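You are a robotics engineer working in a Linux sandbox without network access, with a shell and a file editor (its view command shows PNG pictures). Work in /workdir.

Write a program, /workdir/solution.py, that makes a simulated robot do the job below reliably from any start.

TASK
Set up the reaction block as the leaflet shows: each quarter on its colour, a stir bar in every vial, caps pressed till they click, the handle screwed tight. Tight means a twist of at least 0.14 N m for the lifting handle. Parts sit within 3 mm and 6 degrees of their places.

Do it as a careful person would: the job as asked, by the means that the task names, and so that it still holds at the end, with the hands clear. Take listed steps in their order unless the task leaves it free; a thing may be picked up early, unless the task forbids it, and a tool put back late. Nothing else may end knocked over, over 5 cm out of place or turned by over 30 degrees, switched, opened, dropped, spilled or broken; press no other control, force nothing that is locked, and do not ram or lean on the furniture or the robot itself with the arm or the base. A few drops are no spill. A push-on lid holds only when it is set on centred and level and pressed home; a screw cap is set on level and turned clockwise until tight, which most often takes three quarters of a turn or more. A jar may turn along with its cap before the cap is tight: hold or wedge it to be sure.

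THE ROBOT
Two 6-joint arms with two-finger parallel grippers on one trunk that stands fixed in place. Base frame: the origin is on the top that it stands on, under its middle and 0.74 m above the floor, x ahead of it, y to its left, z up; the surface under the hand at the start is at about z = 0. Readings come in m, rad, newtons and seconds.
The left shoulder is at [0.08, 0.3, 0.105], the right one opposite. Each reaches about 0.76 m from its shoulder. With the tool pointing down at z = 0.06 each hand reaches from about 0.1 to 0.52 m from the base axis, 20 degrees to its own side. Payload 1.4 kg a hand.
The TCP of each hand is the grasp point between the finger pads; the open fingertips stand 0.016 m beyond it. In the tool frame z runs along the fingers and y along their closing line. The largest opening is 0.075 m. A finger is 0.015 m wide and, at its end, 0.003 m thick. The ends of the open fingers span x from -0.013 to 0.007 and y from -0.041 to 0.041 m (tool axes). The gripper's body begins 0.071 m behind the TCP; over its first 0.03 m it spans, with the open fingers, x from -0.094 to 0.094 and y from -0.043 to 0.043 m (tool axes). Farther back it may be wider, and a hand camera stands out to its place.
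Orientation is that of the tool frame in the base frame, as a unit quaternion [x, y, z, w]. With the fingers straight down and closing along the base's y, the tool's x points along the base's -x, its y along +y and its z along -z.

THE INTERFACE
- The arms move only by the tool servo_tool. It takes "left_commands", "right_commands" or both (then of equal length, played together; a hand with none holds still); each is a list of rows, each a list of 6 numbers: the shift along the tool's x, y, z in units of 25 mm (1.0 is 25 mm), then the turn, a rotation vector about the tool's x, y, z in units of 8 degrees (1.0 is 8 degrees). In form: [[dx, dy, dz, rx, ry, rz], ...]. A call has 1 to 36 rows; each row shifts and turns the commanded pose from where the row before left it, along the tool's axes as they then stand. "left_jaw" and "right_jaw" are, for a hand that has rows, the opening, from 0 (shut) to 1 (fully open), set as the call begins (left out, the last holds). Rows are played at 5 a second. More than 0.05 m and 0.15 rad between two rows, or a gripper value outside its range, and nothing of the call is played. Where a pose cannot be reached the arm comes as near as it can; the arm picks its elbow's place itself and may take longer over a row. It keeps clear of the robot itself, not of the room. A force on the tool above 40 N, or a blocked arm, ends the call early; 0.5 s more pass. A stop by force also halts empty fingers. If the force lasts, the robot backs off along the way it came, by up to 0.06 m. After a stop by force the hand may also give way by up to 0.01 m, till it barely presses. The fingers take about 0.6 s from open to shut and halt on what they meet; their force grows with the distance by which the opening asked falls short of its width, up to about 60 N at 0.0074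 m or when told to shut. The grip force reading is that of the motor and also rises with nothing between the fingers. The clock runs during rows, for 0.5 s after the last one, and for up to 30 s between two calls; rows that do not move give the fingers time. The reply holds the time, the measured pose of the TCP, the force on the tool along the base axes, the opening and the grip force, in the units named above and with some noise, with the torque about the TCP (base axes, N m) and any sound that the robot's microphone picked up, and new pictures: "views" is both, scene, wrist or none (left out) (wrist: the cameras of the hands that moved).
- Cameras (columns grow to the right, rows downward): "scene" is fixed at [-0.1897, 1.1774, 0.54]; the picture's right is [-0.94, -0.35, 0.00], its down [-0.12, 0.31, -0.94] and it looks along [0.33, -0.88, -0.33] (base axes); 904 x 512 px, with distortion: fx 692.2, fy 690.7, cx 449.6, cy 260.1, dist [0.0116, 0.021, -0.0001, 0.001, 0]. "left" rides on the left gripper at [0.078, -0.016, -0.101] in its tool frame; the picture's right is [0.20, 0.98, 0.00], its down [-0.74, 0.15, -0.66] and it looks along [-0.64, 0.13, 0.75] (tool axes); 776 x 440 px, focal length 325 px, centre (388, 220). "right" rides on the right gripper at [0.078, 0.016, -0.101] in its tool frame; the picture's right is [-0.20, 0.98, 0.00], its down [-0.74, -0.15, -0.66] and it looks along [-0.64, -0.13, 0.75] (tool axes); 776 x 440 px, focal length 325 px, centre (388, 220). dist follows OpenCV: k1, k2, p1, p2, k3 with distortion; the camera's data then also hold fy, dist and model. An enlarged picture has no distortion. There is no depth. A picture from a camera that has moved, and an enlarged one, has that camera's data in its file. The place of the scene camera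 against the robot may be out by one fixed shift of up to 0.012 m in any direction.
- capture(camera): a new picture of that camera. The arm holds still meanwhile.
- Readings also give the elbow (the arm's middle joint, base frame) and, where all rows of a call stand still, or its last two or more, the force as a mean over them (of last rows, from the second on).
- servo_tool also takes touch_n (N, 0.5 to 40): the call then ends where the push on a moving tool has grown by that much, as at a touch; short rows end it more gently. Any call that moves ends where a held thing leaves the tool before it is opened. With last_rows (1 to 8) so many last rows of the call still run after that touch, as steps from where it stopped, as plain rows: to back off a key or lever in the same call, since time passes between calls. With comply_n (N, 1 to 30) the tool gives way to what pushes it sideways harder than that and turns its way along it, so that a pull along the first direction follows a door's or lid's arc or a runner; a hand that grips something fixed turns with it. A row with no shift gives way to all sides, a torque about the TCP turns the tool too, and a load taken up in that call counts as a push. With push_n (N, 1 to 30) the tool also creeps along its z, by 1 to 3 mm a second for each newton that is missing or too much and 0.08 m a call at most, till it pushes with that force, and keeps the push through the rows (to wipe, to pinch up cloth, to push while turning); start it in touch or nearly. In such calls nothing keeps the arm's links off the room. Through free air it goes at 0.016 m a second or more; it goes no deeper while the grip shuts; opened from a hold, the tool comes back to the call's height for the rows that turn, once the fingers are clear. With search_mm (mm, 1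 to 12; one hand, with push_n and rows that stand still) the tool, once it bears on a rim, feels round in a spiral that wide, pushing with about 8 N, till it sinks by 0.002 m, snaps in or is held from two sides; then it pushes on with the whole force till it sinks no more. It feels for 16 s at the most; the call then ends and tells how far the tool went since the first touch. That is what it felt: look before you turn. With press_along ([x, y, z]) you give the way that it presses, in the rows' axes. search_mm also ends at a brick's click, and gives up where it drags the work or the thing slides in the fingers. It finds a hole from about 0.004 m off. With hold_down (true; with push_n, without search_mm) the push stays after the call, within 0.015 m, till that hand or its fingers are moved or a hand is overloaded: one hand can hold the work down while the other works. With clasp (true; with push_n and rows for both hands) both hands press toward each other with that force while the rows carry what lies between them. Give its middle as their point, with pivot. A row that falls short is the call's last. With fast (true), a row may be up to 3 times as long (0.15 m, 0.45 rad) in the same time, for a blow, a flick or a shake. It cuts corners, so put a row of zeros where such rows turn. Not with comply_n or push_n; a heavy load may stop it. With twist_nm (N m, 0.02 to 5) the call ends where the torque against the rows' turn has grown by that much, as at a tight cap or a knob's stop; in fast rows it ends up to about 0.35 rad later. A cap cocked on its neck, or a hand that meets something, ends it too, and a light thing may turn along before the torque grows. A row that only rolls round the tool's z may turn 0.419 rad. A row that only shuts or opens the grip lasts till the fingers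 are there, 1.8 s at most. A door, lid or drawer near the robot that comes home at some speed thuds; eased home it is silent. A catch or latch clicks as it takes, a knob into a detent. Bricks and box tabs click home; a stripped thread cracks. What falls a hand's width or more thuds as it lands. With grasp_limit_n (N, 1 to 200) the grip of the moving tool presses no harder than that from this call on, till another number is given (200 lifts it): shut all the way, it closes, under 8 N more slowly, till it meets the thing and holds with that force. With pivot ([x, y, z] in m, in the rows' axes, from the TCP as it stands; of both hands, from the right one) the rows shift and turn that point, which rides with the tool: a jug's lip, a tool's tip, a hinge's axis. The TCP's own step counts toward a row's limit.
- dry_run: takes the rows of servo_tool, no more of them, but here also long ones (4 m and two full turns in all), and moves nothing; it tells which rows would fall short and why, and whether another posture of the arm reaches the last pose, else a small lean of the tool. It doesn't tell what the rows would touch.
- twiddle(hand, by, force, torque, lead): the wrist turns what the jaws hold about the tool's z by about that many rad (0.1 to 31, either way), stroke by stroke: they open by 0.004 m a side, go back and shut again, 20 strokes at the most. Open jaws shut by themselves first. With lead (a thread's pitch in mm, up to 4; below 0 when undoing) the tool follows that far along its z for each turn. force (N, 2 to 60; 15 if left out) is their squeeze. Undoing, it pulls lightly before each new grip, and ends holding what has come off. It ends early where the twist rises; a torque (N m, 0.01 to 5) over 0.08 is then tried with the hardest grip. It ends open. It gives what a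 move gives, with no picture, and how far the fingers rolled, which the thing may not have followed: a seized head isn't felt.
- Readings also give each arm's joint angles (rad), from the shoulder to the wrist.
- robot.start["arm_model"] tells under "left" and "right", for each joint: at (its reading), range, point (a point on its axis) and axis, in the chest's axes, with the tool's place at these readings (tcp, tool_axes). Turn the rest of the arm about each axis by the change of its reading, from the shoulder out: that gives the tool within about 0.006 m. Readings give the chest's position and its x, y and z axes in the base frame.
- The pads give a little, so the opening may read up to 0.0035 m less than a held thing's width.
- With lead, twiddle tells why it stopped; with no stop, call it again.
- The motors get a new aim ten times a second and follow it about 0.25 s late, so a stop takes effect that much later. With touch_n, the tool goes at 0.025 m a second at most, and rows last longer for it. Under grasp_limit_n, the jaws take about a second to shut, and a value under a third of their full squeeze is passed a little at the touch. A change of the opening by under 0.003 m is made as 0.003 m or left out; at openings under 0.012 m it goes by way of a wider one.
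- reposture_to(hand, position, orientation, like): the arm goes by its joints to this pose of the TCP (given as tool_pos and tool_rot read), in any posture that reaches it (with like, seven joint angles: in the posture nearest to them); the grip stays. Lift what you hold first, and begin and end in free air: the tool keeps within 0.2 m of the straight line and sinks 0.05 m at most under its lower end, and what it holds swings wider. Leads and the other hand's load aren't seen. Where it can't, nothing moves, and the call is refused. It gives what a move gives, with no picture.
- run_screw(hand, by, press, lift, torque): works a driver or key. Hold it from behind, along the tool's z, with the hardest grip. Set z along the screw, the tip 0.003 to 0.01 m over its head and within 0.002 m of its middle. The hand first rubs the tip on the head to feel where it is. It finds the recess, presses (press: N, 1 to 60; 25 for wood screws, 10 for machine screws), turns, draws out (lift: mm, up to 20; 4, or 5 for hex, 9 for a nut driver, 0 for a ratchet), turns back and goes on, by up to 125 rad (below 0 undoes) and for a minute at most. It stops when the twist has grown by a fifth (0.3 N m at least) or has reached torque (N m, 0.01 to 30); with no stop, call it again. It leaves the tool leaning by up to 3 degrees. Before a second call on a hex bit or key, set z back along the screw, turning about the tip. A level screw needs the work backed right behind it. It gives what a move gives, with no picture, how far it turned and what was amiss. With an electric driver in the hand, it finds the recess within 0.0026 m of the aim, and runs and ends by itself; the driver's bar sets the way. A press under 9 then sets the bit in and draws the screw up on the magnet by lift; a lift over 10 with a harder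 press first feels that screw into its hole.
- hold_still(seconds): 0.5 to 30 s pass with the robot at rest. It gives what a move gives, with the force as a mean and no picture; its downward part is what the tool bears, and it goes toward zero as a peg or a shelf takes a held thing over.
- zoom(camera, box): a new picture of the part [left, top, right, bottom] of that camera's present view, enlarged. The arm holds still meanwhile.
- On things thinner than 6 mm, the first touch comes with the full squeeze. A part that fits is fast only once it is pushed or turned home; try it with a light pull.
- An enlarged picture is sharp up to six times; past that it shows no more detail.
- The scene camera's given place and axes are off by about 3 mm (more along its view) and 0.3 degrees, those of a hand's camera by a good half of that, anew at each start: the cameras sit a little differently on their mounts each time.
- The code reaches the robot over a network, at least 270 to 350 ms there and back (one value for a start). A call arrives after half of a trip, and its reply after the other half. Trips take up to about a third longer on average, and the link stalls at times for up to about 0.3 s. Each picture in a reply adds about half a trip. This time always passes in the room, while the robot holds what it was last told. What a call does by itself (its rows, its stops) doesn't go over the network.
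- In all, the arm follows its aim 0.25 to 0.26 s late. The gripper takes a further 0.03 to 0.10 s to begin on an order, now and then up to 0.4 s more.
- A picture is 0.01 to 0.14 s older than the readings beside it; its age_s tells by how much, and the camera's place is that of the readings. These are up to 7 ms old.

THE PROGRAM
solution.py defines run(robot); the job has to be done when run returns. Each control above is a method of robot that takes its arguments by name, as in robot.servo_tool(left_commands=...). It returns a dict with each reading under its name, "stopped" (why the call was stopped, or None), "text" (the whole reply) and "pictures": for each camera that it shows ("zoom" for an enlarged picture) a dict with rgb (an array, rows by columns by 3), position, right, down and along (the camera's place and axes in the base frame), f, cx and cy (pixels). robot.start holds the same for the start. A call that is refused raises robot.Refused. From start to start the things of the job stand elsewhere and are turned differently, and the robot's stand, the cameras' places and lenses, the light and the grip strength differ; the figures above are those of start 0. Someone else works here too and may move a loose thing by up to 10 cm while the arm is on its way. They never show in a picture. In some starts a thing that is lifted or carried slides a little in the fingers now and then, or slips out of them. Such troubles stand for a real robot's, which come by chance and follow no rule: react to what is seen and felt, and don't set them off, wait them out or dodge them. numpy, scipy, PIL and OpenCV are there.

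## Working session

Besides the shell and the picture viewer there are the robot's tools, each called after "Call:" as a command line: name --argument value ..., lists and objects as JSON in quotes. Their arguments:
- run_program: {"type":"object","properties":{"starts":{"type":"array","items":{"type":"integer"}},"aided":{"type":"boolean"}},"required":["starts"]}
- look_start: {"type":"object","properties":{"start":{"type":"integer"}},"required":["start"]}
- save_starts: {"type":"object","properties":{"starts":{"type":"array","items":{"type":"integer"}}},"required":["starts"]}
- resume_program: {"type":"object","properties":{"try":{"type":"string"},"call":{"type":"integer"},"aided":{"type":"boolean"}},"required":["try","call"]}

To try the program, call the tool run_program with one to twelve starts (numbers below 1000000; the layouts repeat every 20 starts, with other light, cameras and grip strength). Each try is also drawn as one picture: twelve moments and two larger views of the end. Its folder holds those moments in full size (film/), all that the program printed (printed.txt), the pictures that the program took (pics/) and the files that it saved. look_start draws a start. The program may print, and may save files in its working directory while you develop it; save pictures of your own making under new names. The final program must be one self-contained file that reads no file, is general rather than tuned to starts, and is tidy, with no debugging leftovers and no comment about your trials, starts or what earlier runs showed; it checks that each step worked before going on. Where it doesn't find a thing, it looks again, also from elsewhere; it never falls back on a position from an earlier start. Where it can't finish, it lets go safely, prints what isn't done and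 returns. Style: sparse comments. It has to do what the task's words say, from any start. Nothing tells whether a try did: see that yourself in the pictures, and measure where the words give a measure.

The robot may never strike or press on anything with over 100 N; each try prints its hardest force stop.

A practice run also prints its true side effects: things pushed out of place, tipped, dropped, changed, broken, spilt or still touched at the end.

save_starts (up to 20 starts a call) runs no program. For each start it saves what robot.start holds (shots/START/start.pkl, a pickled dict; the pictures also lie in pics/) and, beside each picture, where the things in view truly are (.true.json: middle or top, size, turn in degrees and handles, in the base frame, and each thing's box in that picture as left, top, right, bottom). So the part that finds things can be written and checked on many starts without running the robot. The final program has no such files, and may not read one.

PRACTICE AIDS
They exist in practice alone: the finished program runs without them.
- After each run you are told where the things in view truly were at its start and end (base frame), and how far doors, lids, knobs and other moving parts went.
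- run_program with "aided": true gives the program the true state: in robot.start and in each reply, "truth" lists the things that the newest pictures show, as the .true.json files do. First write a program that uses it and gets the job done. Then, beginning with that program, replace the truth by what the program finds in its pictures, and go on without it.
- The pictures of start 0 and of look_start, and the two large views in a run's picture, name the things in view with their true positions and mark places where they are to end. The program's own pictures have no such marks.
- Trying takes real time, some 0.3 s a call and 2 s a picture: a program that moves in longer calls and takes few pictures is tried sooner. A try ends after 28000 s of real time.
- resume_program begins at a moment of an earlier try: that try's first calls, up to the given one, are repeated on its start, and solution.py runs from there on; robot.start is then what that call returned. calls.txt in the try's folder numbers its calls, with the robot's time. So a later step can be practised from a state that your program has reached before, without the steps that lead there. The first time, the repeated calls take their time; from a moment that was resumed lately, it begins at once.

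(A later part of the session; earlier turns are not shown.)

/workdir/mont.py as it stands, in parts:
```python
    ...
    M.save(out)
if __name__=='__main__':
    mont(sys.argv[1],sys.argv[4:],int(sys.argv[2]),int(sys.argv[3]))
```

```bash
cd /workdir
cat > src/a_kin.py <<'EOF'
import itertools

import cv2
import numpy as np
from scipy.spatial.transform import Rotation

DEG = np.pi / 180
EX, EY, EZ = np.eye(3)

# Arm joints: azimuth, shoulder, elbow, wrist pitch, wrist yaw, roll.
SHOULDER = (0.02, 0.1051)
UPPER, FORE, WRIST, TOOL = 0.264, (0.245, 0.06), 0.074, 0.1663
LOW = np.array([-2.5, -1.2, 0.72, -1.5, -1.45, -2.05])
HIGH = np.array([2.5, 2.0, 3.0, 1.536, 1.45, 2.05])
TOOL_AXES = np.array([[0.0, 0, 1], [0, 1, 0], [-1, 0, 0]])


def unit(v):
    return v / np.maximum(np.linalg.norm(v, axis=-1, keepdims=True), 1e-12)


def norm(v):
    return np.linalg.norm(v, axis=-1)


def wrap(a):
    return (a + np.pi) % (2 * np.pi) - np.pi


def turn(v):
    return cv2.Rodrigues(np.asarray(v, float))[0]


def turn_of(R):
    return Rotation.from_matrix(R).as_rotvec()


def about(axis, angle):
    c, s = np.cos(angle), np.sin(angle)
    i, j = (axis + 1) % 3, (axis + 2) % 3
    R = np.zeros(np.shape(angle) + (3, 3))
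    R[..., axis, axis] = 1
    R[..., i, i] = R[..., j, j] = c
    R[..., j, i], R[..., i, j] = s, -s
    return R


def pose(p=(0, 0, 0), R=np.eye(3)):
    T = np.zeros(np.broadcast_shapes(np.shape(p)[:-1], np.shape(R)[:-2]) + (4, 4))
    T[..., :3, :3], T[..., :3, 3], T[..., 3, 3] = R, p, 1
    return T


def inv(T):
    return np.linalg.inv(T)


def put(T, P):
    return P @ np.swapaxes(T[..., :3, :3], -1, -2) + (T[..., None, :3, 3] if T.ndim > 2 else T[:3, 3])


def shifted(T, d):
    T = T.copy()
    T[..., :3, 3] += d
    return T


def nudged(T, x):
    return pose(T[:3, 3] + x[:3], turn(x[3:]) @ T[:3, :3])


def change(A, B):
    return np.r_[B[:3, 3] - A[:3, 3], turn_of(B[:3, :3] @ A[:3, :3].T)]


def yaw_of(T):
    return np.arctan2(T[1, 0], T[0, 0])


def tilt_of(T):
    return np.arccos(np.clip(T[2, 2], -1, 1))


def heading(a):
    return np.stack([np.cos(a), np.sin(a), 0 * a], -1)


def links(base, q):
    """Poses of upper arm, forearm, wrist link and tool for joint angles q (..., 6)."""
    q = np.asarray(q, float)
    Z = about(2, q[..., 0])
    upper = pose(base + Z @ [SHOULDER[0], 0, SHOULDER[1]], Z @ about(1, q[..., 1]))
    fore = upper @ pose([0, 0, UPPER], about(1, q[..., 2] - np.pi / 2))
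    wrist = fore @ pose([FORE[0], 0, FORE[1]], about(1, q[..., 3]))
    hand = wrist @ pose([WRIST, 0, 0], about(2, q[..., 4]) @ about(0, q[..., 5]))
    return upper, fore, wrist, hand @ pose([TOOL, 0, 0], TOOL_AXES)


def forward(base, q):
    return links(base, q)[3]


def inverse(base, T):
    W = T[..., :3, 3] - TOOL * T[..., :3, 2] - base
    azimuth = np.arctan2(W[..., 1], W[..., 0])
    M = about(2, -azimuth) @ T[..., :3, :3] @ TOOL_AXES.T
    pitch = np.arctan2(-M[..., 2, 0], M[..., 0, 0])
    r = np.hypot(W[..., 0], W[..., 1]) - SHOULDER[0] - WRIST * np.cos(pitch)
    h = W[..., 2] - SHOULDER[1] + WRIST * np.sin(pitch)
    fore = np.hypot(*FORE)
    bend = np.arccos(np.clip((r * r + h * h - UPPER ** 2 - fore ** 2) / (2 * UPPER * fore), -1, 1))
    shoulder = np.arctan2(r, h) - np.arctan2(fore * np.sin(bend), UPPER + fore * np.cos(bend))
    elbow = bend + np.arctan2(FORE[1], FORE[0])
    return np.stack([azimuth, shoulder, elbow, wrap(pitch - shoulder - elbow + np.pi / 2),
                     np.arcsin(np.clip(M[..., 1, 0], -1, 1)), np.arctan2(-M[..., 1, 2], M[..., 1, 1])], -1)


def leeway(q):
    return np.minimum(q - LOW, HIGH - q).min(-1)


def aimed(base, p, tilt=0.0, roll=0.0, side=0.0):
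    """Tool pose at p, leaning away from the arm's base by tilt and to its left by side."""
    Z = about(2, np.arctan2(p[1] - base[1], p[0] - base[0]))
    return pose(p, Z @ about(1, -tilt) @ about(0, side) @ np.diag([-1.0, 1, -1]) @ about(2, roll))


EOF
cat > src/dbg.py <<'EOF'
import pickle, os, time, traceback
class Recorder:
    def __init__(s, robot):
        s.r=robot; s.start=robot.start; s.Refused=robot.Refused; s.n=0; s.f=open('rec.pkl','wb'); s.keep('start',{},robot.start)
    def keep(s,name,k,r):
        pics={}
        for c,p in (r.get('pictures') or {}).items():
            pics[c]={a:b for a,b in p.items() if a!='rgb'}
            pics[c]['png']=cv2.imencode('.webp',p['rgb'][...,::-1],[cv2.IMWRITE_WEBP_QUALITY,101])[1] if False else cv2.imencode('.png',p['rgb'][...,::-1],[cv2.IMWRITE_PNG_COMPRESSION,1])[1]
        pickle.dump((s.n,name,k,{a:b for a,b in r.items() if a!='pictures'},pics),s.f); s.f.flush()
    def __getattr__(s,name):
        def f(**k):
            s.n+=1
            try: r=getattr(s.r,name)(**k)
            except s.Refused as e:
                s.keep(name,k,{'refused':str(e)}); raise
            s.keep(name,k,r); return r
        return f
EOF
cat > rec.py <<'EOF'
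import pickle, cv2, numpy as np
def load(d):
    out=[]
    with open(d+'/rec.pkl','rb') as f:
        while True:
            try: out.append(pickle.load(f))
            except (EOFError,pickle.UnpicklingError): break
    return out
def rgb(p): return cv2.imdecode(p['png'],1)[...,::-1].copy()
def sheet(ims,out='view/m.png',cols=2,w=776,labels=None):
    ims=[cv2.resize(i,(w,int(i.shape[0]*w/i.shape[1])),interpolation=cv2.INTER_AREA if i.shape[1]>w else cv2.INTER_CUBIC) for i in ims]
    h=max(i.shape[0] for i in ims);M=np.zeros((h*((len(ims)+cols-1)//cols),w*cols,3),np.uint8)
    for k,i in enumerate(ims):
        i=np.ascontiguousarray(i)
        if labels: cv2.putText(i,str(labels[k]),(4,16),0,0.5,(255,255,0),1,cv2.LINE_AA)
        M[(k//cols)*h:(k//cols)*h+i.shape[0],(k%cols)*w:(k%cols+1)*w]=i
    cv2.imwrite(out,M[...,::-1])
if __name__=='__main__':
    import sys
    R=load(sys.argv[1]);ims=[];lab=[]
    for a in sys.argv[4:]:
        for n in (range(int(a.split('-')[0]),int(a.split('-')[1])+1) if '-' in a else [int(a)]):
            for c,p in R[n][4].items(): ims.append(rgb(p));lab.append('%d %s'%(n,c))
    sheet(ims,cols=int(sys.argv[2]),w=int(sys.argv[3]),labels=lab)
EOF
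cat > src/survey2.py <<'EOF'
HI=np.array([5,8,5,8,6,6])*1e-3; LO=-np.array([6,8,13,5,7,7])*1e-3
class A:
    def __init__(s,robot,name):
        s.robot,s.name=robot,name; s.base=np.array([0.06,0.3002 if name=='left' else -0.3002,0]); s.read(robot.start); s.cq=s.q.copy()
    def read(s,r):
        s.r=r; s.T=pose(r[s.name+'_tool_pos'],Rotation.from_quat(r[s.name+'_tool_rot']).as_matrix()); s.q=inverse(s.base,s.T)
    def play(s,qs,still=0,**k):
        rows=[];T0=forward(s.base,s.cq)
        for q in qs:
            T=forward(s.base,q);D=inv(T0)@T;rows.append([float(x) for x in np.r_[D[:3,3]/0.025,turn_of(D[:3,:3])/(8*DEG)]]);T0=T
        k[s.name+'_commands']=rows+[[0]*6]*still
        if 'jaw' in k: k[s.name+'_jaw']=k.pop('jaw')
        r=s.robot.servo_tool(**k);s.read(r);s.cq=np.clip(qs[-1],s.q+LO-.004,s.q+HI+.004)
        if r['stopped'] or 'reach' in r['text']: print(s.robot.n,r['stopped'],[l for l in r['text'].split('\n') if 'reach' in l])
        return r
    def go(s,T,**k):
        q=inverse(s.base,T)
        if leeway(q)<0: print('bad',s.name,T[:3,3],q); return None
        e=q-s.q; q=q+np.where(e>0,HI,LO)*(abs(e)>0.001)
        n=int(np.ceil(max(norm(T[:3,3]-s.T[:3,3])/0.035,abs(q-s.cq).max()/0.1,norm(turn_of(T[:3,:3].T@s.T[:3,:3]))/0.11,1)))
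        return s.play([s.cq+(q-s.cq)*i/n for i in range(1,n+1)],**k)
    def zoom(s,P,half,r):
        p=r['pictures'][s.name];d=np.array(P)-p['position'];z=d@p['along'];u=p['cx']+p['f']*(d@p['right'])/z;v=p['cy']+p['f']*(d@p['down'])/z
        h=half/z*p['f'];w=h*776/440
        box=[int(max(0,u-w)),int(max(0,v-h)),int(min(776,u+w)),int(min(440,v+h))]
        try: return s.robot.zoom(camera=s.name,box=box)
        except s.robot.Refused as e: print(e)
def run(robot):
    robot=Recorder(robot);L,R=A(robot,'left'),A(robot,'right')
    def pol(a,r,az,z): return a.base+[r*np.cos(az),r*np.sin(az),z]
    th={}
    def note(r):
        for t in r.get('truth',[]): th[t['name'],tuple(t['centre'])]=t
    note(robot.start)
    for a,azs in ((L,(0.4,-0.3)),(R,(-0.1,0.6))):
        a.go(aimed(a.base,pol(a,0.28,0,0.17),5*DEG))
        for az in azs: note(a.go(aimed(a.base,pol(a,0.2,az,0.18),5*DEG),views='wrist',still=1))
    def view(a,P,half,tilt,roll,dist,side=0,name=''):
        T=aimed(a.base,P,tilt*DEG,roll*DEG,side*DEG)
        c=np.array([0.078,-0.016 if a is L else 0.016,-0.101]); d=unit(np.array([-0.33,0.07 if a is L else -0.07,0.92]))
        T=shifted(T,-T[:3,:3]@(c+d*dist))
        r=a.go(T,views='wrist',still=1)
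        if r: a.zoom(P,half,r); print(robot.n,name,tilt,roll)
    for (n,c),t in sorted(th.items()):
        if n.split()[0] in('red','green','insulating','lifting','temperature'):
            half={'red':.05,'green':.05,'insulating':.1,'lifting':.05,'temperature':.06}[n.split()[0]]
            d={'red':.25,'green':.25,'insulating':.26,'lifting':.23,'temperature':.22}[n.split()[0]]
            view(L,c,half,12,0,d,name=n)
            view(L,c,half,35,0,d+.04,name=n)
            if n.startswith('red'): view(L,c,half,12,80,d,-15,name=n);view(L,c,half,12,-80,d,15,name=n)
    L.go(aimed(L.base,pol(L,0.22,0,0.19),8*DEG))
    seen=set()
    for (n,c),t in sorted(th.items()):
        key=(n,t['tilt']>45)
        if n.split()[0] in('glass','vial','short') and 'board' not in n and key not in seen and 0.2<norm(np.array(c[:2])-R.base[:2])<0.4:
            seen.add(key);half={'glass':.045,'vial':.028,'short':.022}[n.split()[0]]
            view(R,c,half,8,0,.21,name=n);view(R,c,half,48,0,.27,name=n)
    R.go(aimed(R.base,pol(R,0.22,0.3,0.2),12*DEG))
    st=[t for t in th.values() if 'stirrer' in t['name']][0];c=np.array(st['centre'])+0.022*heading(np.radians(st['yaw']+90))+[0,0,.025]
    for a in (L,R):
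        for tilt,roll,side,d in ((15,0,0,.22),(45,0,0,.27),(22,75,-15,.22),(22,-75,15,.22),(55,0,0,.3)):
            view(a,c,.075,tilt+(12 if a is R else 0),roll,d,side,name='stirrer')
        a.go(aimed(a.base,pol(a,0.22,0,0.2),12*DEG))
    sc=robot.start['pictures']['scene'];a=L if sc['position'][1]>0 else R
    P=pol(a,0.25,0.5 if a is L else -0.5,0.14);los=unit(P+[0,0,.06]-sc['position'])
    z=unit(-EZ+los*(los@EZ)); y=los; x=np.cross(y,z)
    if x[0]>0: x,y=-x,-y
    for roll,jaw in ((0,1),(90 if a is L else -90,1),(90 if a is L else -90,0)):
        T=pose(P,np.c_[x,y,z]@about(2,roll*DEG))
        for _ in range(2): a.go(T,jaw=jaw,still=2)
        for off,h in ((.04,.07),(.13,.17)):
            d=P-off*z-sc['position'];zz=d@sc['along'];u=sc['cx']+sc['f']*(d@sc['right'])/zz;v=sc['cy']+sc['f']*(d@sc['down'])/zz;hh=h/zz*sc['f']
            robot.zoom(camera='scene',box=[int(max(0,u-hh*1.76)),int(max(0,v-hh)),int(min(904,u+hh*1.76)),int(min(512,v+hh))]);print(robot.n,'gripper',roll,jaw)
    for a in (L,R):
        a.go(aimed(a.base,pol(a,0.2,0,0.17),5*DEG))
        for jaw in (0,.2,.4,.7,1):
            a.play([a.cq],jaw=jaw,still=3,views='wrist')
            if jaw in (0,.4): robot.zoom(camera=a.name,box=[288,120,488,233])
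        print(robot.n,'fingers')
    rng=np.random.default_rng(0);a=L;T0=aimed(a.base,pol(a,0.33,0.1,0.16),20*DEG)
    for i in range(8):
        T=shifted(T0,rng.normal(size=3)*[.004,.004,.004]);o=[]
        for _ in range(3): a.go(T);o.append(np.round((a.T[:3,3]-T[:3,3])*1e3,1))
        print('settle',*o)
    for i in range(8):
        T=shifted(T0,rng.normal(size=3)*[.004,.004,.004]);q=inverse(a.base,T);mid=(HI+LO)/2;d=(HI-LO)/2;s=np.sign(q-a.q)
        a.play([q+mid+s*d*f for f in (1.6,-1.5,1.4,-1.3,1.2,-1.1,1,-.8,.5,0)]);print('dither',np.round((a.T[:3,3]-T[:3,3])*1e3,1))
EOF
cat src/a_kin.py src/dbg.py src/survey2.py > solution.py; python3 - <<'EOF'
exec(open('/workdir/src/a_kin.py').read())
import pickle
s=pickle.load(open('/workdir/shots/0/start.pkl','rb'))
for h,y in (('left',.3002),('right',-.3002)):
    T=pose(s[h+'_tool_pos'],Rotation.from_quat(s[h+'_tool_rot']).as_matrix());b=np.array([.06,y,0]);q=inverse(b,T);print(q.round(3),s[h+'_joint angles'],abs(forward(b,q)-T).max())
EOF
```

```text
[-0.011  0.264  1.571  1.337 -0.006 -0.015] [0.009, 0.442, 0.0, 1.335, 1.396, 1.564, 0.012] 5.551115123125783e-16
[0.01  0.277 1.528 1.372 0.008 0.014] [0.009, 0.459, 0.0, 1.285, 1.435, 1.564, 0.012] 5.48172618408671e-16
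```

Call:
run_program --starts '[6,11,17,19]' --aided true

```text
start 6: the program ran to its end; ended at 216 s after 116 calls; force stops 0; side effects: none; picture: runs/006_start6/film.png
truly, at the start (base frame, m): round stirrer middle [0.311, 0.081, 0.059], turned -88.0 degrees; insulating ring middle [0.472, 0.438, 0.019], turned 61.0 degrees; red quarter block middle [0.45, 0.25, 0.023], turned -90.0 degrees; glass vial middle [0.458, -0.066, 0.037], turned -88.0 degrees; yellow quarter block middle [0.285, 0.43, 0.023], turned -90.0 degrees; glass vial middle [0.26, -0.284, 0.037], turned -40.0 degrees; short stir bar middle [0.291, -0.143, 0.018], turned -88.0 degrees; green quarter block middle [0.29, 0.24, 0.023], turned -90.0 degrees; glass vial middle [0.253, -0.358, 0.031], turned -45.0 degrees; short stir bar middle [0.294, -0.213, 0.018], turned -88.0 degrees; blue quarter block middle [0.285, 0.335, 0.023], turned -90.0 degrees; glass vial middle [0.391, -0.266, 0.037], turned 121.0 degrees; short stir bar middle [0.297, -0.283, 0.018], turned -88.0 degrees; temperature probe middle [0.364, 0.209, 0.056], turned -90.0 degrees; vial cap middle [0.39, -0.151, 0.012], turned 91.0 degrees; vial cap middle [0.323, -0.368, 0.006], turned 162.0 degrees
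truly, at the end (base frame, m): round stirrer middle [0.311, 0.081, 0.059], turned -88.0 degrees; insulating ring middle [0.472, 0.438, 0.019], turned 61.0 degrees; red quarter block middle [0.45, 0.25, 0.023], turned -90.0 degrees; glass vial middle [0.458, -0.066, 0.037], turned -88.0 degrees; short stir bar middle [0.288, -0.073, 0.018], turned -88.0 degrees; yellow quarter block middle [0.285, 0.43, 0.023], turned -90.0 degrees; glass vial middle [0.26, -0.284, 0.037], turned -40.0 degrees; short stir bar middle [0.291, -0.143, 0.018], turned -88.0 degrees; green quarter block middle [0.29, 0.24, 0.023], turned -90.0 degrees; glass vial middle [0.253, -0.358, 0.031], turned -45.0 degrees; short stir bar middle [0.294, -0.213, 0.018], turned -88.0 degrees; blue quarter block middle [0.285, 0.335, 0.023], turned -90.0 degrees; glass vial middle [0.391, -0.266, 0.037], turned 121.0 degrees; short stir bar middle [0.297, -0.283, 0.018], turned -88.0 degrees; temperature probe middle [0.364, 0.209, 0.056], turned -90.0 degrees; vial cap middle [0.355, -0.07, 0.012], turned 137.0 degrees
8 green quarter block 12 0
10 green quarter block 35 0
12 insulating ring 12 0
14 insulating ring 35 0
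16 red quarter block 12 0
18 red quarter block 35 0
20 red quarter block 12 80
22 red quarter block 12 -80
24 temperature probe 12 0
26 temperature probe 35 0
29 glass vial 8 0
bad right [ 0.13709393 -0.31985624  0.12343234] [ 2.77618503 -0.71075406  2.60458467  2.08414139 -0.05528659  3.09174096]
31 short stir bar 8 0
32 None ["right hand out of reach, approached as far as the arm can: row 12 (row 12: the arm would meet the robot's body; short by 0.006 m and 0.035 rad)"]
33 short stir bar 48 0
35 vial cap 8 0
bad right [ 0.20570559 -0.33436691  0.09843234] [-0.12669402 -1.4884892   2.74576349  1.05049496 -0.09323413  0.08429227]
38 stirrer 15 0
40 stirrer 45 0
42 stirrer 22 75
44 stirrer 22 -75
bad left [0.20372749 0.17824005 0.16875762] [-0.77851087 -1.25104972  2.57224775  0.86299542  0.08487462 -0.05960826]
47 stirrer 27 0
49 stirrer 57 0
51 stirrer 34 75
53 stirrer 34 -75
55 stirrer 67 0
59 gripper 0 1
60 gripper 0 1
63 gripper 90 1
64 gripper 90 1
67 gripper 90 0
68 gripper 90 0
76 fingers
84 fingers
settle [-1.1  2.   1.1] [1.2 1.3 1.4] [ 1.  -0.   0.5]
settle [ 1.4  0.8 -0.2] [ 0.   0.4 -0.1] [ 0.2 -0.1 -0. ]
settle [ 1.6 -0.7  0.7] [ 1.5 -1.  -1. ] [ 1.3 -0.5 -0.8]
settle [ 3.8  2.  -0.6] [ 1.3 -0.9 -0.1] [-0.3  1.4 -0.2]
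settle [-1.  -1.   0.4] [-1.4 -0.3  0.5] [-0.4 -1.3  0.8]
settle [-0.6 -0.1  0.6] [-0.4 -0.2  0.6] [-0.3 -0.3  0.2]
settle [-1.2 -0.3  0.7] [-0.9 -1.6  0.4] [-0.9 -0.   0.3]
settle [-1.2 -0.7 -0.4] [-0.1  1.  -0.1] [ 0.1 -1.1 -0. ]
dither [ 1.6 -0.8  1.1]
dither [ 0.3  0.4 -0.5]
dither [ 1.1 -0.4 -0.1]
dither [ 0.9 -0.8 -0.5]
dither [ 1.3 -0.1 -1.6]
dither [0.1 1.3 1. ]
dither [ 0.9 -0.9  0.5]
dither [ 0.  -0.4 -0.7]

start 11: the program ran to its end; ended at 212 s after 114 calls; force stops 0; side effects: none; picture: runs/006_start11/film.png
truly, at the start (base frame, m): round stirrer middle [0.326, 0.07, 0.059], turned -90.0 degrees; insulating ring middle [0.49, 0.402, 0.02], turned -96.0 degrees; red quarter block middle [0.45, 0.25, 0.023], turned -90.0 degrees; glass vial middle [0.407, -0.101, 0.037], turned 176.0 degrees; short stir bar middle [0.285, -0.085, 0.018], turned -90.0 degrees; yellow quarter block middle [0.285, 0.43, 0.023], turned -90.0 degrees; glass vial middle [0.47, -0.378, 0.013], turned -178.0 degrees; short stir bar middle [0.285, -0.155, 0.018], turned -90.0 degrees; glass vial middle [0.373, -0.285, 0.037], turned 93.0 degrees; short stir bar middle [0.285, -0.225, 0.018], turned -90.0 degrees; glass vial middle [0.266, -0.381, 0.031], turned -30.0 degrees; short stir bar middle [0.285, -0.295, 0.018], turned -90.0 degrees; temperature probe middle [0.364, 0.209, 0.056], turned -90.0 degrees; vial cap middle [0.385, -0.05, 0.012], turned 171.0 degrees; vial cap middle [0.359, -0.215, 0.012], turned 35.0 degrees; vial cap middle [0.491, -0.17, 0.012], turned 70.0 degrees
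truly, at the end (base frame, m): round stirrer middle [0.326, 0.07, 0.059], turned -90.0 degrees; insulating ring middle [0.49, 0.402, 0.02], turned -96.0 degrees; red quarter block middle [0.45, 0.25, 0.023], turned -90.0 degrees; glass vial middle [0.407, -0.101, 0.037], turned 176.0 degrees; short stir bar middle [0.285, -0.085, 0.018], turned -90.0 degrees; yellow quarter block middle [0.285, 0.43, 0.023], turned -90.0 degrees; glass vial middle [0.47, -0.378, 0.013], turned -178.0 degrees; short stir bar middle [0.285, -0.155, 0.018], turned -90.0 degrees; green quarter block middle [0.251, 0.217, 0.023], turned -83.0 degrees; glass vial middle [0.373, -0.285, 0.037], turned 93.0 degrees; short stir bar middle [0.285, -0.225, 0.018], turned -90.0 degrees; blue quarter block middle [0.286, 0.309, 0.023], turned -127.0 degrees; glass vial middle [0.266, -0.381, 0.031], turned -30.0 degrees; short stir bar middle [0.285, -0.295, 0.018], turned -90.0 degrees; temperature probe middle [0.364, 0.209, 0.056], turned -90.0 degrees; vial cap middle [0.385, -0.05, 0.012], turned 171.0 degrees
8 green quarter block 12 0
bad left [0.14428508 0.25834075 0.15202047] [-2.26953749 -1.0155728   2.34617217  2.00726656  0.58232267 -1.91771237]
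10 insulating ring 12 0
12 insulating ring 35 0
14 red quarter block 12 0
16 red quarter block 35 0
18 red quarter block 12 80
20 red quarter block 12 -80
22 temperature probe 12 0
24 temperature probe 35 0
27 glass vial 8 0
bad right [ 0.15364626 -0.33339957  0.12343234] [ 2.63322234 -0.81968885  2.63380411  2.16071671 -0.09987492  3.05124179]
29 short stir bar 8 0
bad right [ 0.16297974 -0.29453142  0.11043234] [ 3.00569057 -0.84013966  2.68961914  2.12355418 -0.1179427   3.03469794]
31 vial cap 8 0
bad right [ 0.24079169 -0.24526484  0.10443234] [ 0.32786741 -1.24531163  2.75130273  0.79847224 -0.0373543   0.03365597]
34 stirrer 15 0
36 stirrer 45 0
38 stirrer 22 75
40 stirrer 22 -75
42 stirrer 55 0
45 stirrer 27 0
47 stirrer 57 0
49 stirrer 34 75
51 stirrer 34 -75
53 stirrer 67 0
57 gripper 0 1
58 gripper 0 1
61 gripper -90 1
62 gripper -90 1
65 gripper -90 0
66 gripper -90 0
74 fingers
82 fingers
settle [1.1 0.7 5.1] [ 3.9 -0.6  5.9] [0.2 1.  0.4]
settle [0.1 1.9 0.6] [0.8 0.9 0.7] [ 0.2  1.3 -0.3]
settle [0.1 1.8 0.4] [-0.3  1.1 -1.1] [-0.4  1.3 -1. ]
settle [ 0.7  2.9 -1.6] [-0.5 -1.2 -0.8] [-0.5  0.8 -0.8]
settle [ 0.2 -0.4 -2.6] [-0.8  0.5 -1.6] [ 0.6 -0.4 -0.5]
settle [-0.5  0.  -0.7] [-0.2 -0.1 -0.8] [0.3 0.2 0.4]
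settle [0.3 0.6 0.3] [ 0.9 -0.6  0.1] [-1.1  0.6 -0.2]
settle [-1.8  1.1  3. ] [-0.1 -1.4  1.6] [-0.5  0.4  1.1]
dither [ 0.7 -0.4 -0.4]
dither [-0.2  0.6 -1.2]
dither [ 0.2 -0.1 -0.4]
dither [-0.8 -0.  -0.2]
dither [ 0.6 -0.1 -1.2]
dither [-1.2  1.3 -0.7]
dither [ 0.2 -0.8  0.3]
dither [ 0.8 -1.2 -1.1]

start 17: the program ran to its end; ended at 233 s after 122 calls; force stops 0; side effects: none; picture: runs/006_start17/film.png
truly, at the start (base frame, m): round stirrer middle [0.284, 0.011, 0.059], turned -88.0 degrees; insulating ring middle [0.415, 0.409, 0.019], turned -51.0 degrees; red quarter block middle [0.402, 0.245, 0.023], turned 127.0 degrees; glass vial middle [0.431, -0.118, 0.037], turned 121.0 degrees; yellow quarter block middle [0.203, 0.407, 0.023], turned 149.0 degrees; glass vial middle [0.401, -0.166, 0.037], turned 98.0 degrees; green quarter block middle [0.24, 0.19, 0.023], turned -90.0 degrees; glass vial middle [0.372, -0.212, 0.037], turned 118.0 degrees; blue quarter block middle [0.235, 0.285, 0.023], turned -90.0 degrees; glass vial middle [0.364, -0.431, 0.013], turned -12.0 degrees; temperature probe middle [0.314, 0.159, 0.056], turned -90.0 degrees; vial cap middle [0.23, -0.398, 0.01], turned 117.0 degrees; vial cap middle [0.292, -0.267, 0.012], turned 44.0 degrees; vial cap middle [0.327, -0.32, 0.012], turned -179.0 degrees; lifting handle middle [0.304, 0.253, 0.043], turned 30.0 degrees; block board middle [0.32, 0.28, 0.018], turned -90.0 degrees
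truly, at the end (base frame, m): round stirrer middle [0.284, 0.011, 0.059], turned -88.0 degrees; insulating ring middle [0.415, 0.409, 0.019], turned -51.0 degrees; red quarter block middle [0.402, 0.245, 0.023], turned 127.0 degrees; glass vial middle [0.431, -0.118, 0.037], turned 121.0 degrees; yellow quarter block middle [0.203, 0.407, 0.023], turned 149.0 degrees; glass vial middle [0.401, -0.166, 0.037], turned 98.0 degrees; short stir bar middle [0.235, -0.205, 0.018], turned -90.0 degrees; green quarter block middle [0.24, 0.19, 0.023], turned -90.0 degrees; glass vial middle [0.372, -0.212, 0.037], turned 118.0 degrees; short stir bar middle [0.235, -0.275, 0.018], turned -90.0 degrees; blue quarter block middle [0.235, 0.285, 0.023], turned -90.0 degrees; glass vial middle [0.364, -0.431, 0.013], turned -12.0 degrees; short stir bar middle [0.235, -0.345, 0.018], turned -90.0 degrees; temperature probe middle [0.314, 0.159, 0.056], turned -90.0 degrees; vial cap middle [0.293, -0.136, 0.012], turned -65.0 degrees; vial cap middle [0.23, -0.398, 0.01], turned 117.0 degrees
8 green quarter block 12 0
bad left [0.14001668 0.24568186 0.15202047] [-1.84660522 -1.12178138  2.33833918  1.73808256  0.58506049 -1.24079315]
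10 insulating ring 12 0
12 insulating ring 35 0
14 lifting handle 12 0
16 lifting handle 35 0
18 red quarter block 12 0
20 red quarter block 35 0
22 red quarter block 12 80
24 red quarter block 12 -80
26 temperature probe 12 0
28 temperature probe 35 0
31 glass vial 8 0
32 None ["right hand out of reach, approached as far as the arm can: row 13 (row 13: the arm would meet the robot's body; short by 0.008 m and 0.052 rad)"]
33 glass vial 48 0
35 glass vial 8 0
36 None ["right hand out of reach, approached as far as the arm can: row 12 (row 12: the arm would meet the robot's body; short by 0.005 m and 0.035 rad)"]
37 glass vial 48 0
39 short stir bar 8 0
bad right [ 0.14404467 -0.2163406   0.11043234] [-2.97555601 -0.95483776  2.69249157  2.14904952 -0.42662903  2.71993198]
41 vial cap 8 0
bad right [ 0.17078749 -0.28102471  0.10443234] [ 2.99816588 -0.8987213   2.72206954  2.1354069  -0.21090379  2.9476132 ]
44 stirrer 15 0
46 stirrer 45 0
48 stirrer 22 75
50 stirrer 22 -75
52 stirrer 55 0
55 stirrer 27 0
57 stirrer 57 0
59 stirrer 34 75
61 stirrer 34 -75
bad right [ 0.19318152 -0.12252403  0.13339018] [ 0.98176216 -1.39131749  2.89984234  0.46481213 -0.07239101  0.03078681]
65 gripper 0 1
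66 gripper 0 1
69 gripper 90 1
70 gripper 90 1
73 gripper 90 0
74 gripper 90 0
82 fingers
90 fingers
settle [-1.9  1.4  2. ] [ 1.1 -1.   0.5] [ 0.2 -0.4  0.2]
settle [ 1.  -0.2  0.2] [0.6 0.2 0.3] [-0.4 -0.8 -1.9]
settle [ 0.1 -1.3  0.1] [ 0.7  0.4 -2.6] [ 0.4 -1.1 -1. ]
settle [ 0.9 -0.4 -0.9] [-1.1 -1.9 -1.3] [0.2 0.3 0.7]
settle [-0.3 -1.9 -1.2] [-0.9 -0.9 -0.2] [-1.4 -0.3  0.6]
settle [-0.9 -1.5  1.6] [-0.8  0.  -0. ] [-0.7 -0.5 -0.3]
settle [ 1.  -0.1  0.6] [ 0.  -0.1 -1. ] [ 0.  -0.2 -1. ]
settle [-1.5 -0.8  0.2] [1.9 0.3 1.4] [ 1.7 -0.7  1.2]
dither [-1.2 -1.  -3.2]
dither [-1.1  0.1 -3.3]
dither [-0.8 -0.1 -3.3]
dither [-0.8 -0.9 -2.2]
dither [-1.1 -0.3 -3.4]
dither [-2.  -0.5 -1.2]
dither [-0.6 -0.6 -2.5]
dither [-1.8 -0.8 -3.7]

start 19: the program ran to its end; ended at 218 s after 112 calls; force stops 0; side effects: none; picture: runs/006_start19/film.png
truly, at the start (base frame, m): round stirrer middle [0.219, -0.035, 0.059], turned -94.0 degrees; insulating ring middle [0.408, 0.335, 0.02], turned -102.0 degrees; red quarter block middle [0.4, 0.15, 0.023], turned -90.0 degrees; glass vial middle [0.498, -0.303, 0.013], turned 90.0 degrees; yellow quarter block middle [0.191, 0.347, 0.023], turned 62.0 degrees; glass vial middle [0.198, -0.282, 0.037], turned -88.0 degrees; green quarter block middle [0.197, 0.141, 0.023], turned 30.0 degrees; glass vial middle [0.353, -0.477, 0.031], turned -83.0 degrees; short stir bar middle [0.235, -0.325, 0.018], turned -90.0 degrees; blue quarter block middle [0.235, 0.235, 0.023], turned -90.0 degrees; glass vial middle [0.369, -0.201, 0.037], turned -39.0 degrees; short stir bar middle [0.235, -0.395, 0.018], turned -90.0 degrees; temperature probe middle [0.314, 0.109, 0.056], turned -90.0 degrees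; vial cap middle [0.32, -0.185, 0.012], turned -90.0 degrees; vial cap middle [0.279, -0.271, 0.012], turned 3.0 degrees; vial cap middle [0.186, -0.333, 0.011], turned 52.0 degrees
truly, at the end (base frame, m): round stirrer middle [0.219, -0.035, 0.059], turned -94.0 degrees; insulating ring middle [0.408, 0.335, 0.02], turned -102.0 degrees; red quarter block middle [0.4, 0.15, 0.023], turned -90.0 degrees; glass vial middle [0.498, -0.303, 0.013], turned 90.0 degrees; yellow quarter block middle [0.191, 0.347, 0.023], turned 62.0 degrees; glass vial middle [0.198, -0.282, 0.037], turned -88.0 degrees; short stir bar middle [0.235, -0.255, 0.018], turned -90.0 degrees; green quarter block middle [0.197, 0.141, 0.023], turned 30.0 degrees; glass vial middle [0.353, -0.477, 0.031], turned -83.0 degrees; short stir bar middle [0.235, -0.325, 0.018], turned -90.0 degrees; blue quarter block middle [0.235, 0.235, 0.023], turned -90.0 degrees; glass vial middle [0.369, -0.201, 0.037], turned -39.0 degrees; short stir bar middle [0.235, -0.395, 0.018], turned -90.0 degrees; temperature probe middle [0.314, 0.109, 0.056], turned -90.0 degrees; vial cap middle [0.32, -0.185, 0.012], turned -90.0 degrees; vial cap middle [0.279, -0.271, 0.012], turned 3.0 degrees
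8 green quarter block 12 0
bad left [0.11883976 0.22459492 0.15202047] [-2.36722117 -1.08106375  2.33715813  1.84089695  0.60944212 -1.49298356]
10 insulating ring 12 0
12 insulating ring 35 0
14 red quarter block 12 0
16 red quarter block 35 0
18 red quarter block 12 80
20 red quarter block 12 -80
22 temperature probe 12 0
24 temperature probe 35 0
27 glass vial 8 0
29 glass vial 48 0
31 short stir bar 8 0
bad right [ 0.131309   -0.24932217  0.11043234] [-2.65036703 -0.74860598  2.66753317  2.05836346 -0.06754895  3.08064089]
33 vial cap 8 0
bad right [ 0.15765861 -0.28386203  0.10443234] [ 3.1414109  -0.81289778  2.70764163  2.08021154 -0.09850992  3.05248803]
36 stirrer 15 0
38 stirrer 45 0
40 stirrer 22 75
42 stirrer 22 -75
44 stirrer 55 0
47 stirrer 27 0
bad right [ 0.16188395 -0.14592988  0.15621296] [ 1.04166958 -1.3423318   2.64722492  0.84305827 -0.06064274  0.03944043]
49 stirrer 34 75
51 stirrer 34 -75
bad right [ 0.13727709 -0.17799825  0.13339018] [-2.73569534 -0.79947206  2.84065324  2.20589157 -0.51397622  2.89958266]
55 gripper 0 1
56 gripper 0 1
59 gripper -90 1
60 gripper -90 1
63 gripper -90 0
64 gripper -90 0
72 fingers
80 fingers
settle [0.5 2.1 0.9] [ 1.2  0.4 -0.2] [-0.7  0.5 -1. ]
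settle [-0.3  0.5  0.1] [ 0.1  0.2 -0.1] [ 0.   0.5 -0.1]
settle [-0.9  1.6  0.4] [-1.   0.6 -0.7] [-0.2  0.3 -0.8]
settle [-0.1  1.  -1.8] [ 0.1  0.2 -0.8] [-0.1 -0.1 -0.1]
settle [-0.1 -0.2 -0.6] [-0.9  0.4 -1.5] [-0.7  0.  -0.7]
settle [ 0.1  0.7 -0. ] [-0.   0.6  0.5] [0.2 0.3 0.5]
settle [0.  1.5 0.2] [0.8 0.4 0.4] [ 0.   0.1 -0.3]
settle [-0.1  0.5 -0.4] [0.7 0.1 0.5] [1.1 0.1 0.6]
dither [ 0.8  0.5 -1. ]
dither [ 0.2  0.6 -2.3]
dither [ 0.6  0.1 -0.8]
dither [-0.2  0.5  0.4]
dither [ 0.8  0.6 -0.7]
dither [-0.7  1.1  1.2]
dither [-0.   0.8  0.5]
dither [-0.3  0.7  0.5]
```

```bash
cd /workdir
python3 rec.py runs/006_start17 2 700 10 14 16 18 20 22 26 28; cp view/m.png view/m2.png;  python3 rec.py runs/006_start17 2 700 31 33 35 37 39 41 44 46
```

```text
(no output)
```

View /workdir/view/m2.png

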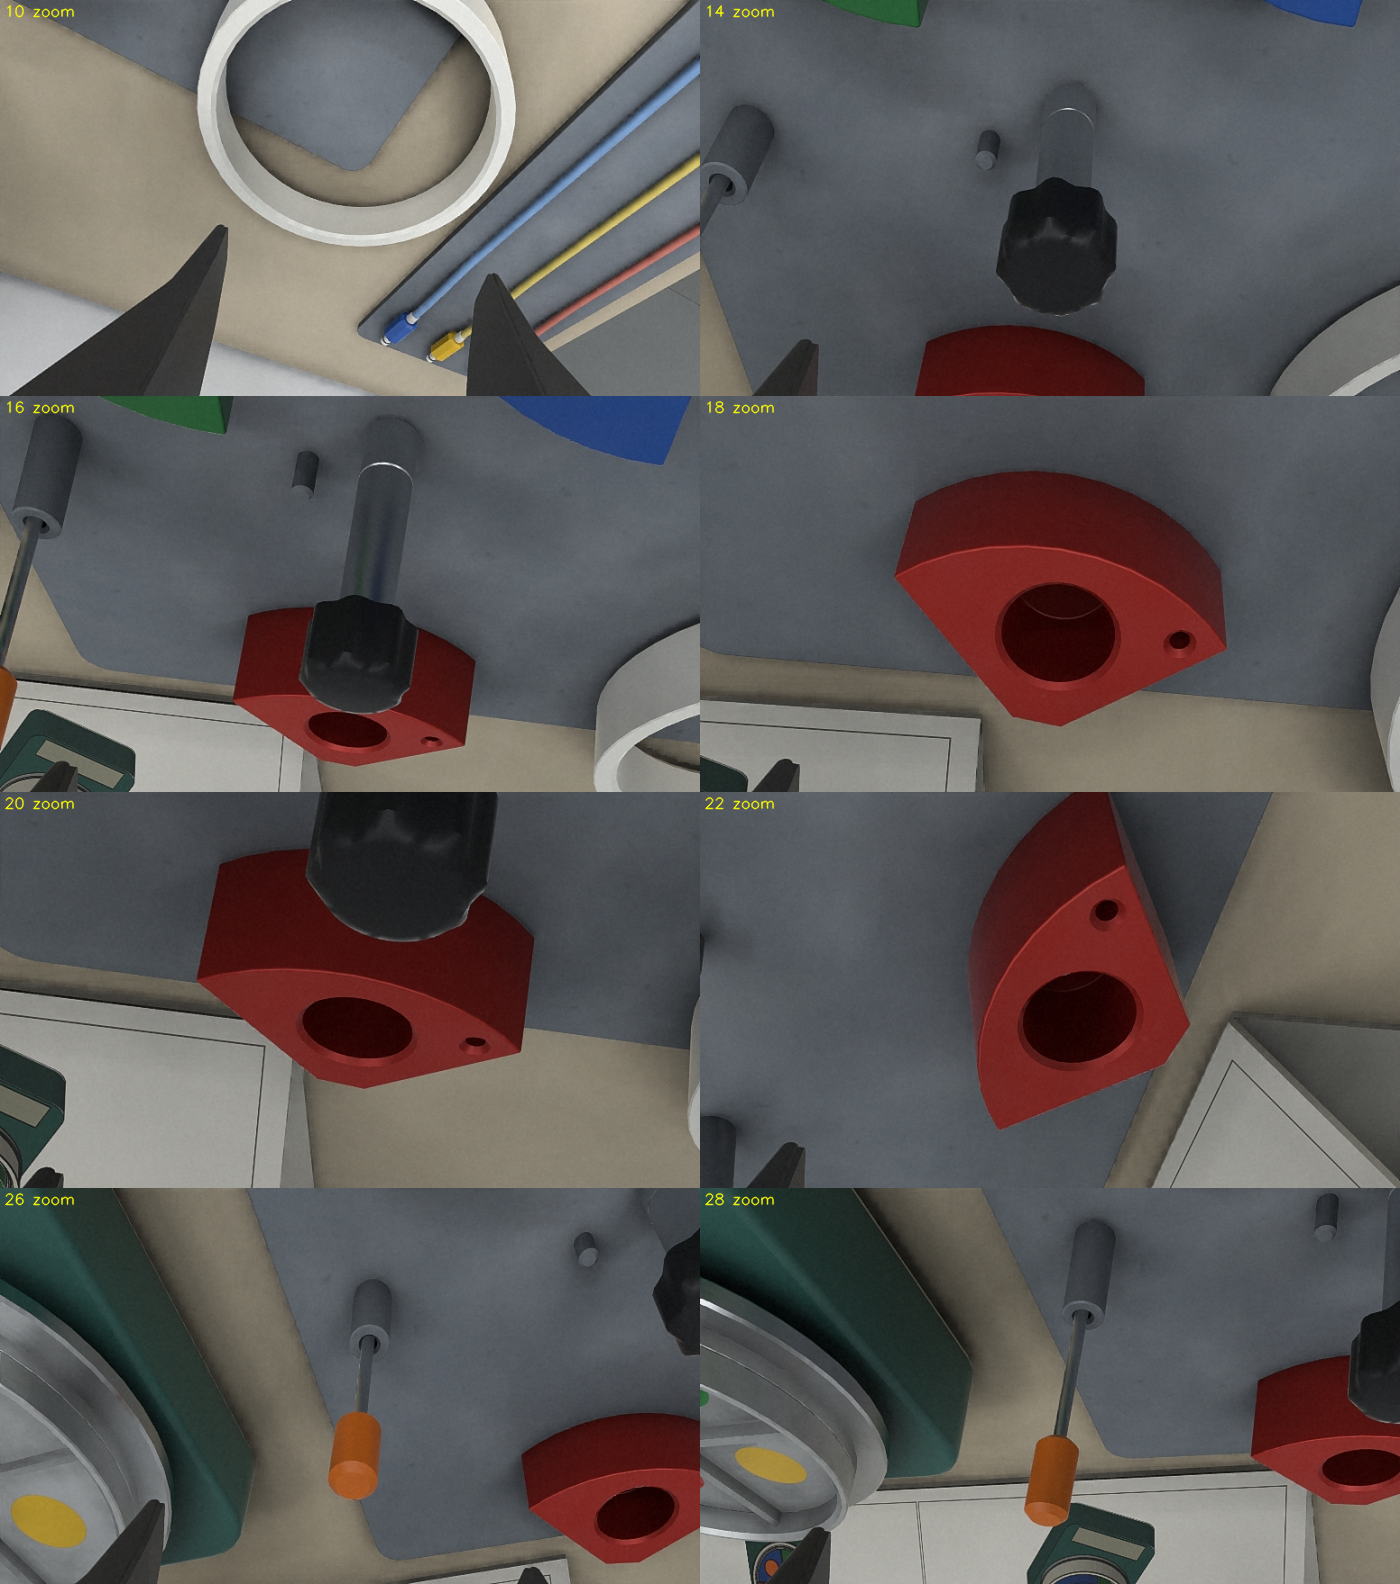

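View /workdir/view/m.png

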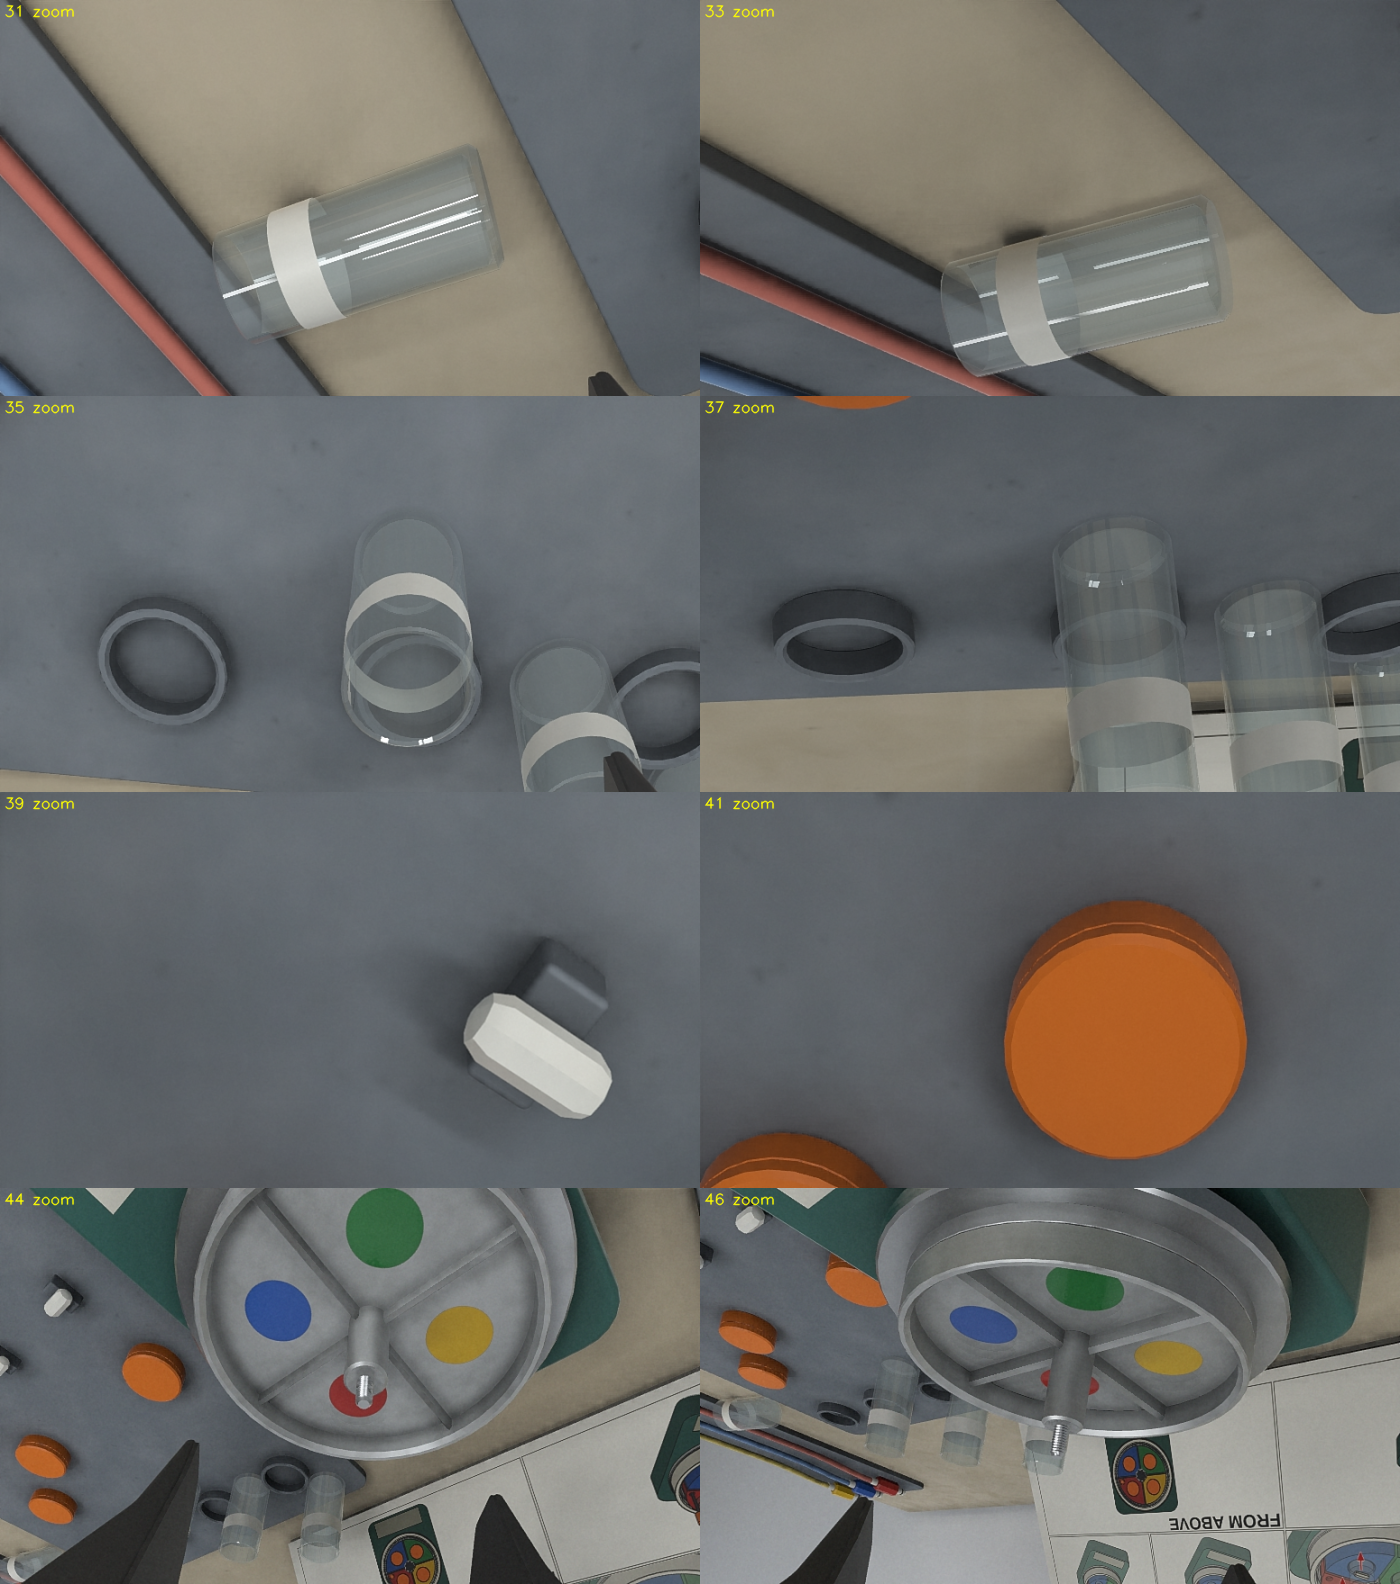

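```bash
cd /workdir; python3 rec.py runs/006_start6 2 800 59 60 63 64 67 68; cp view/m.png view/m2.png;  python3 rec.py runs/006_start6 2 600 70-74 
```

```text
(no output)
```

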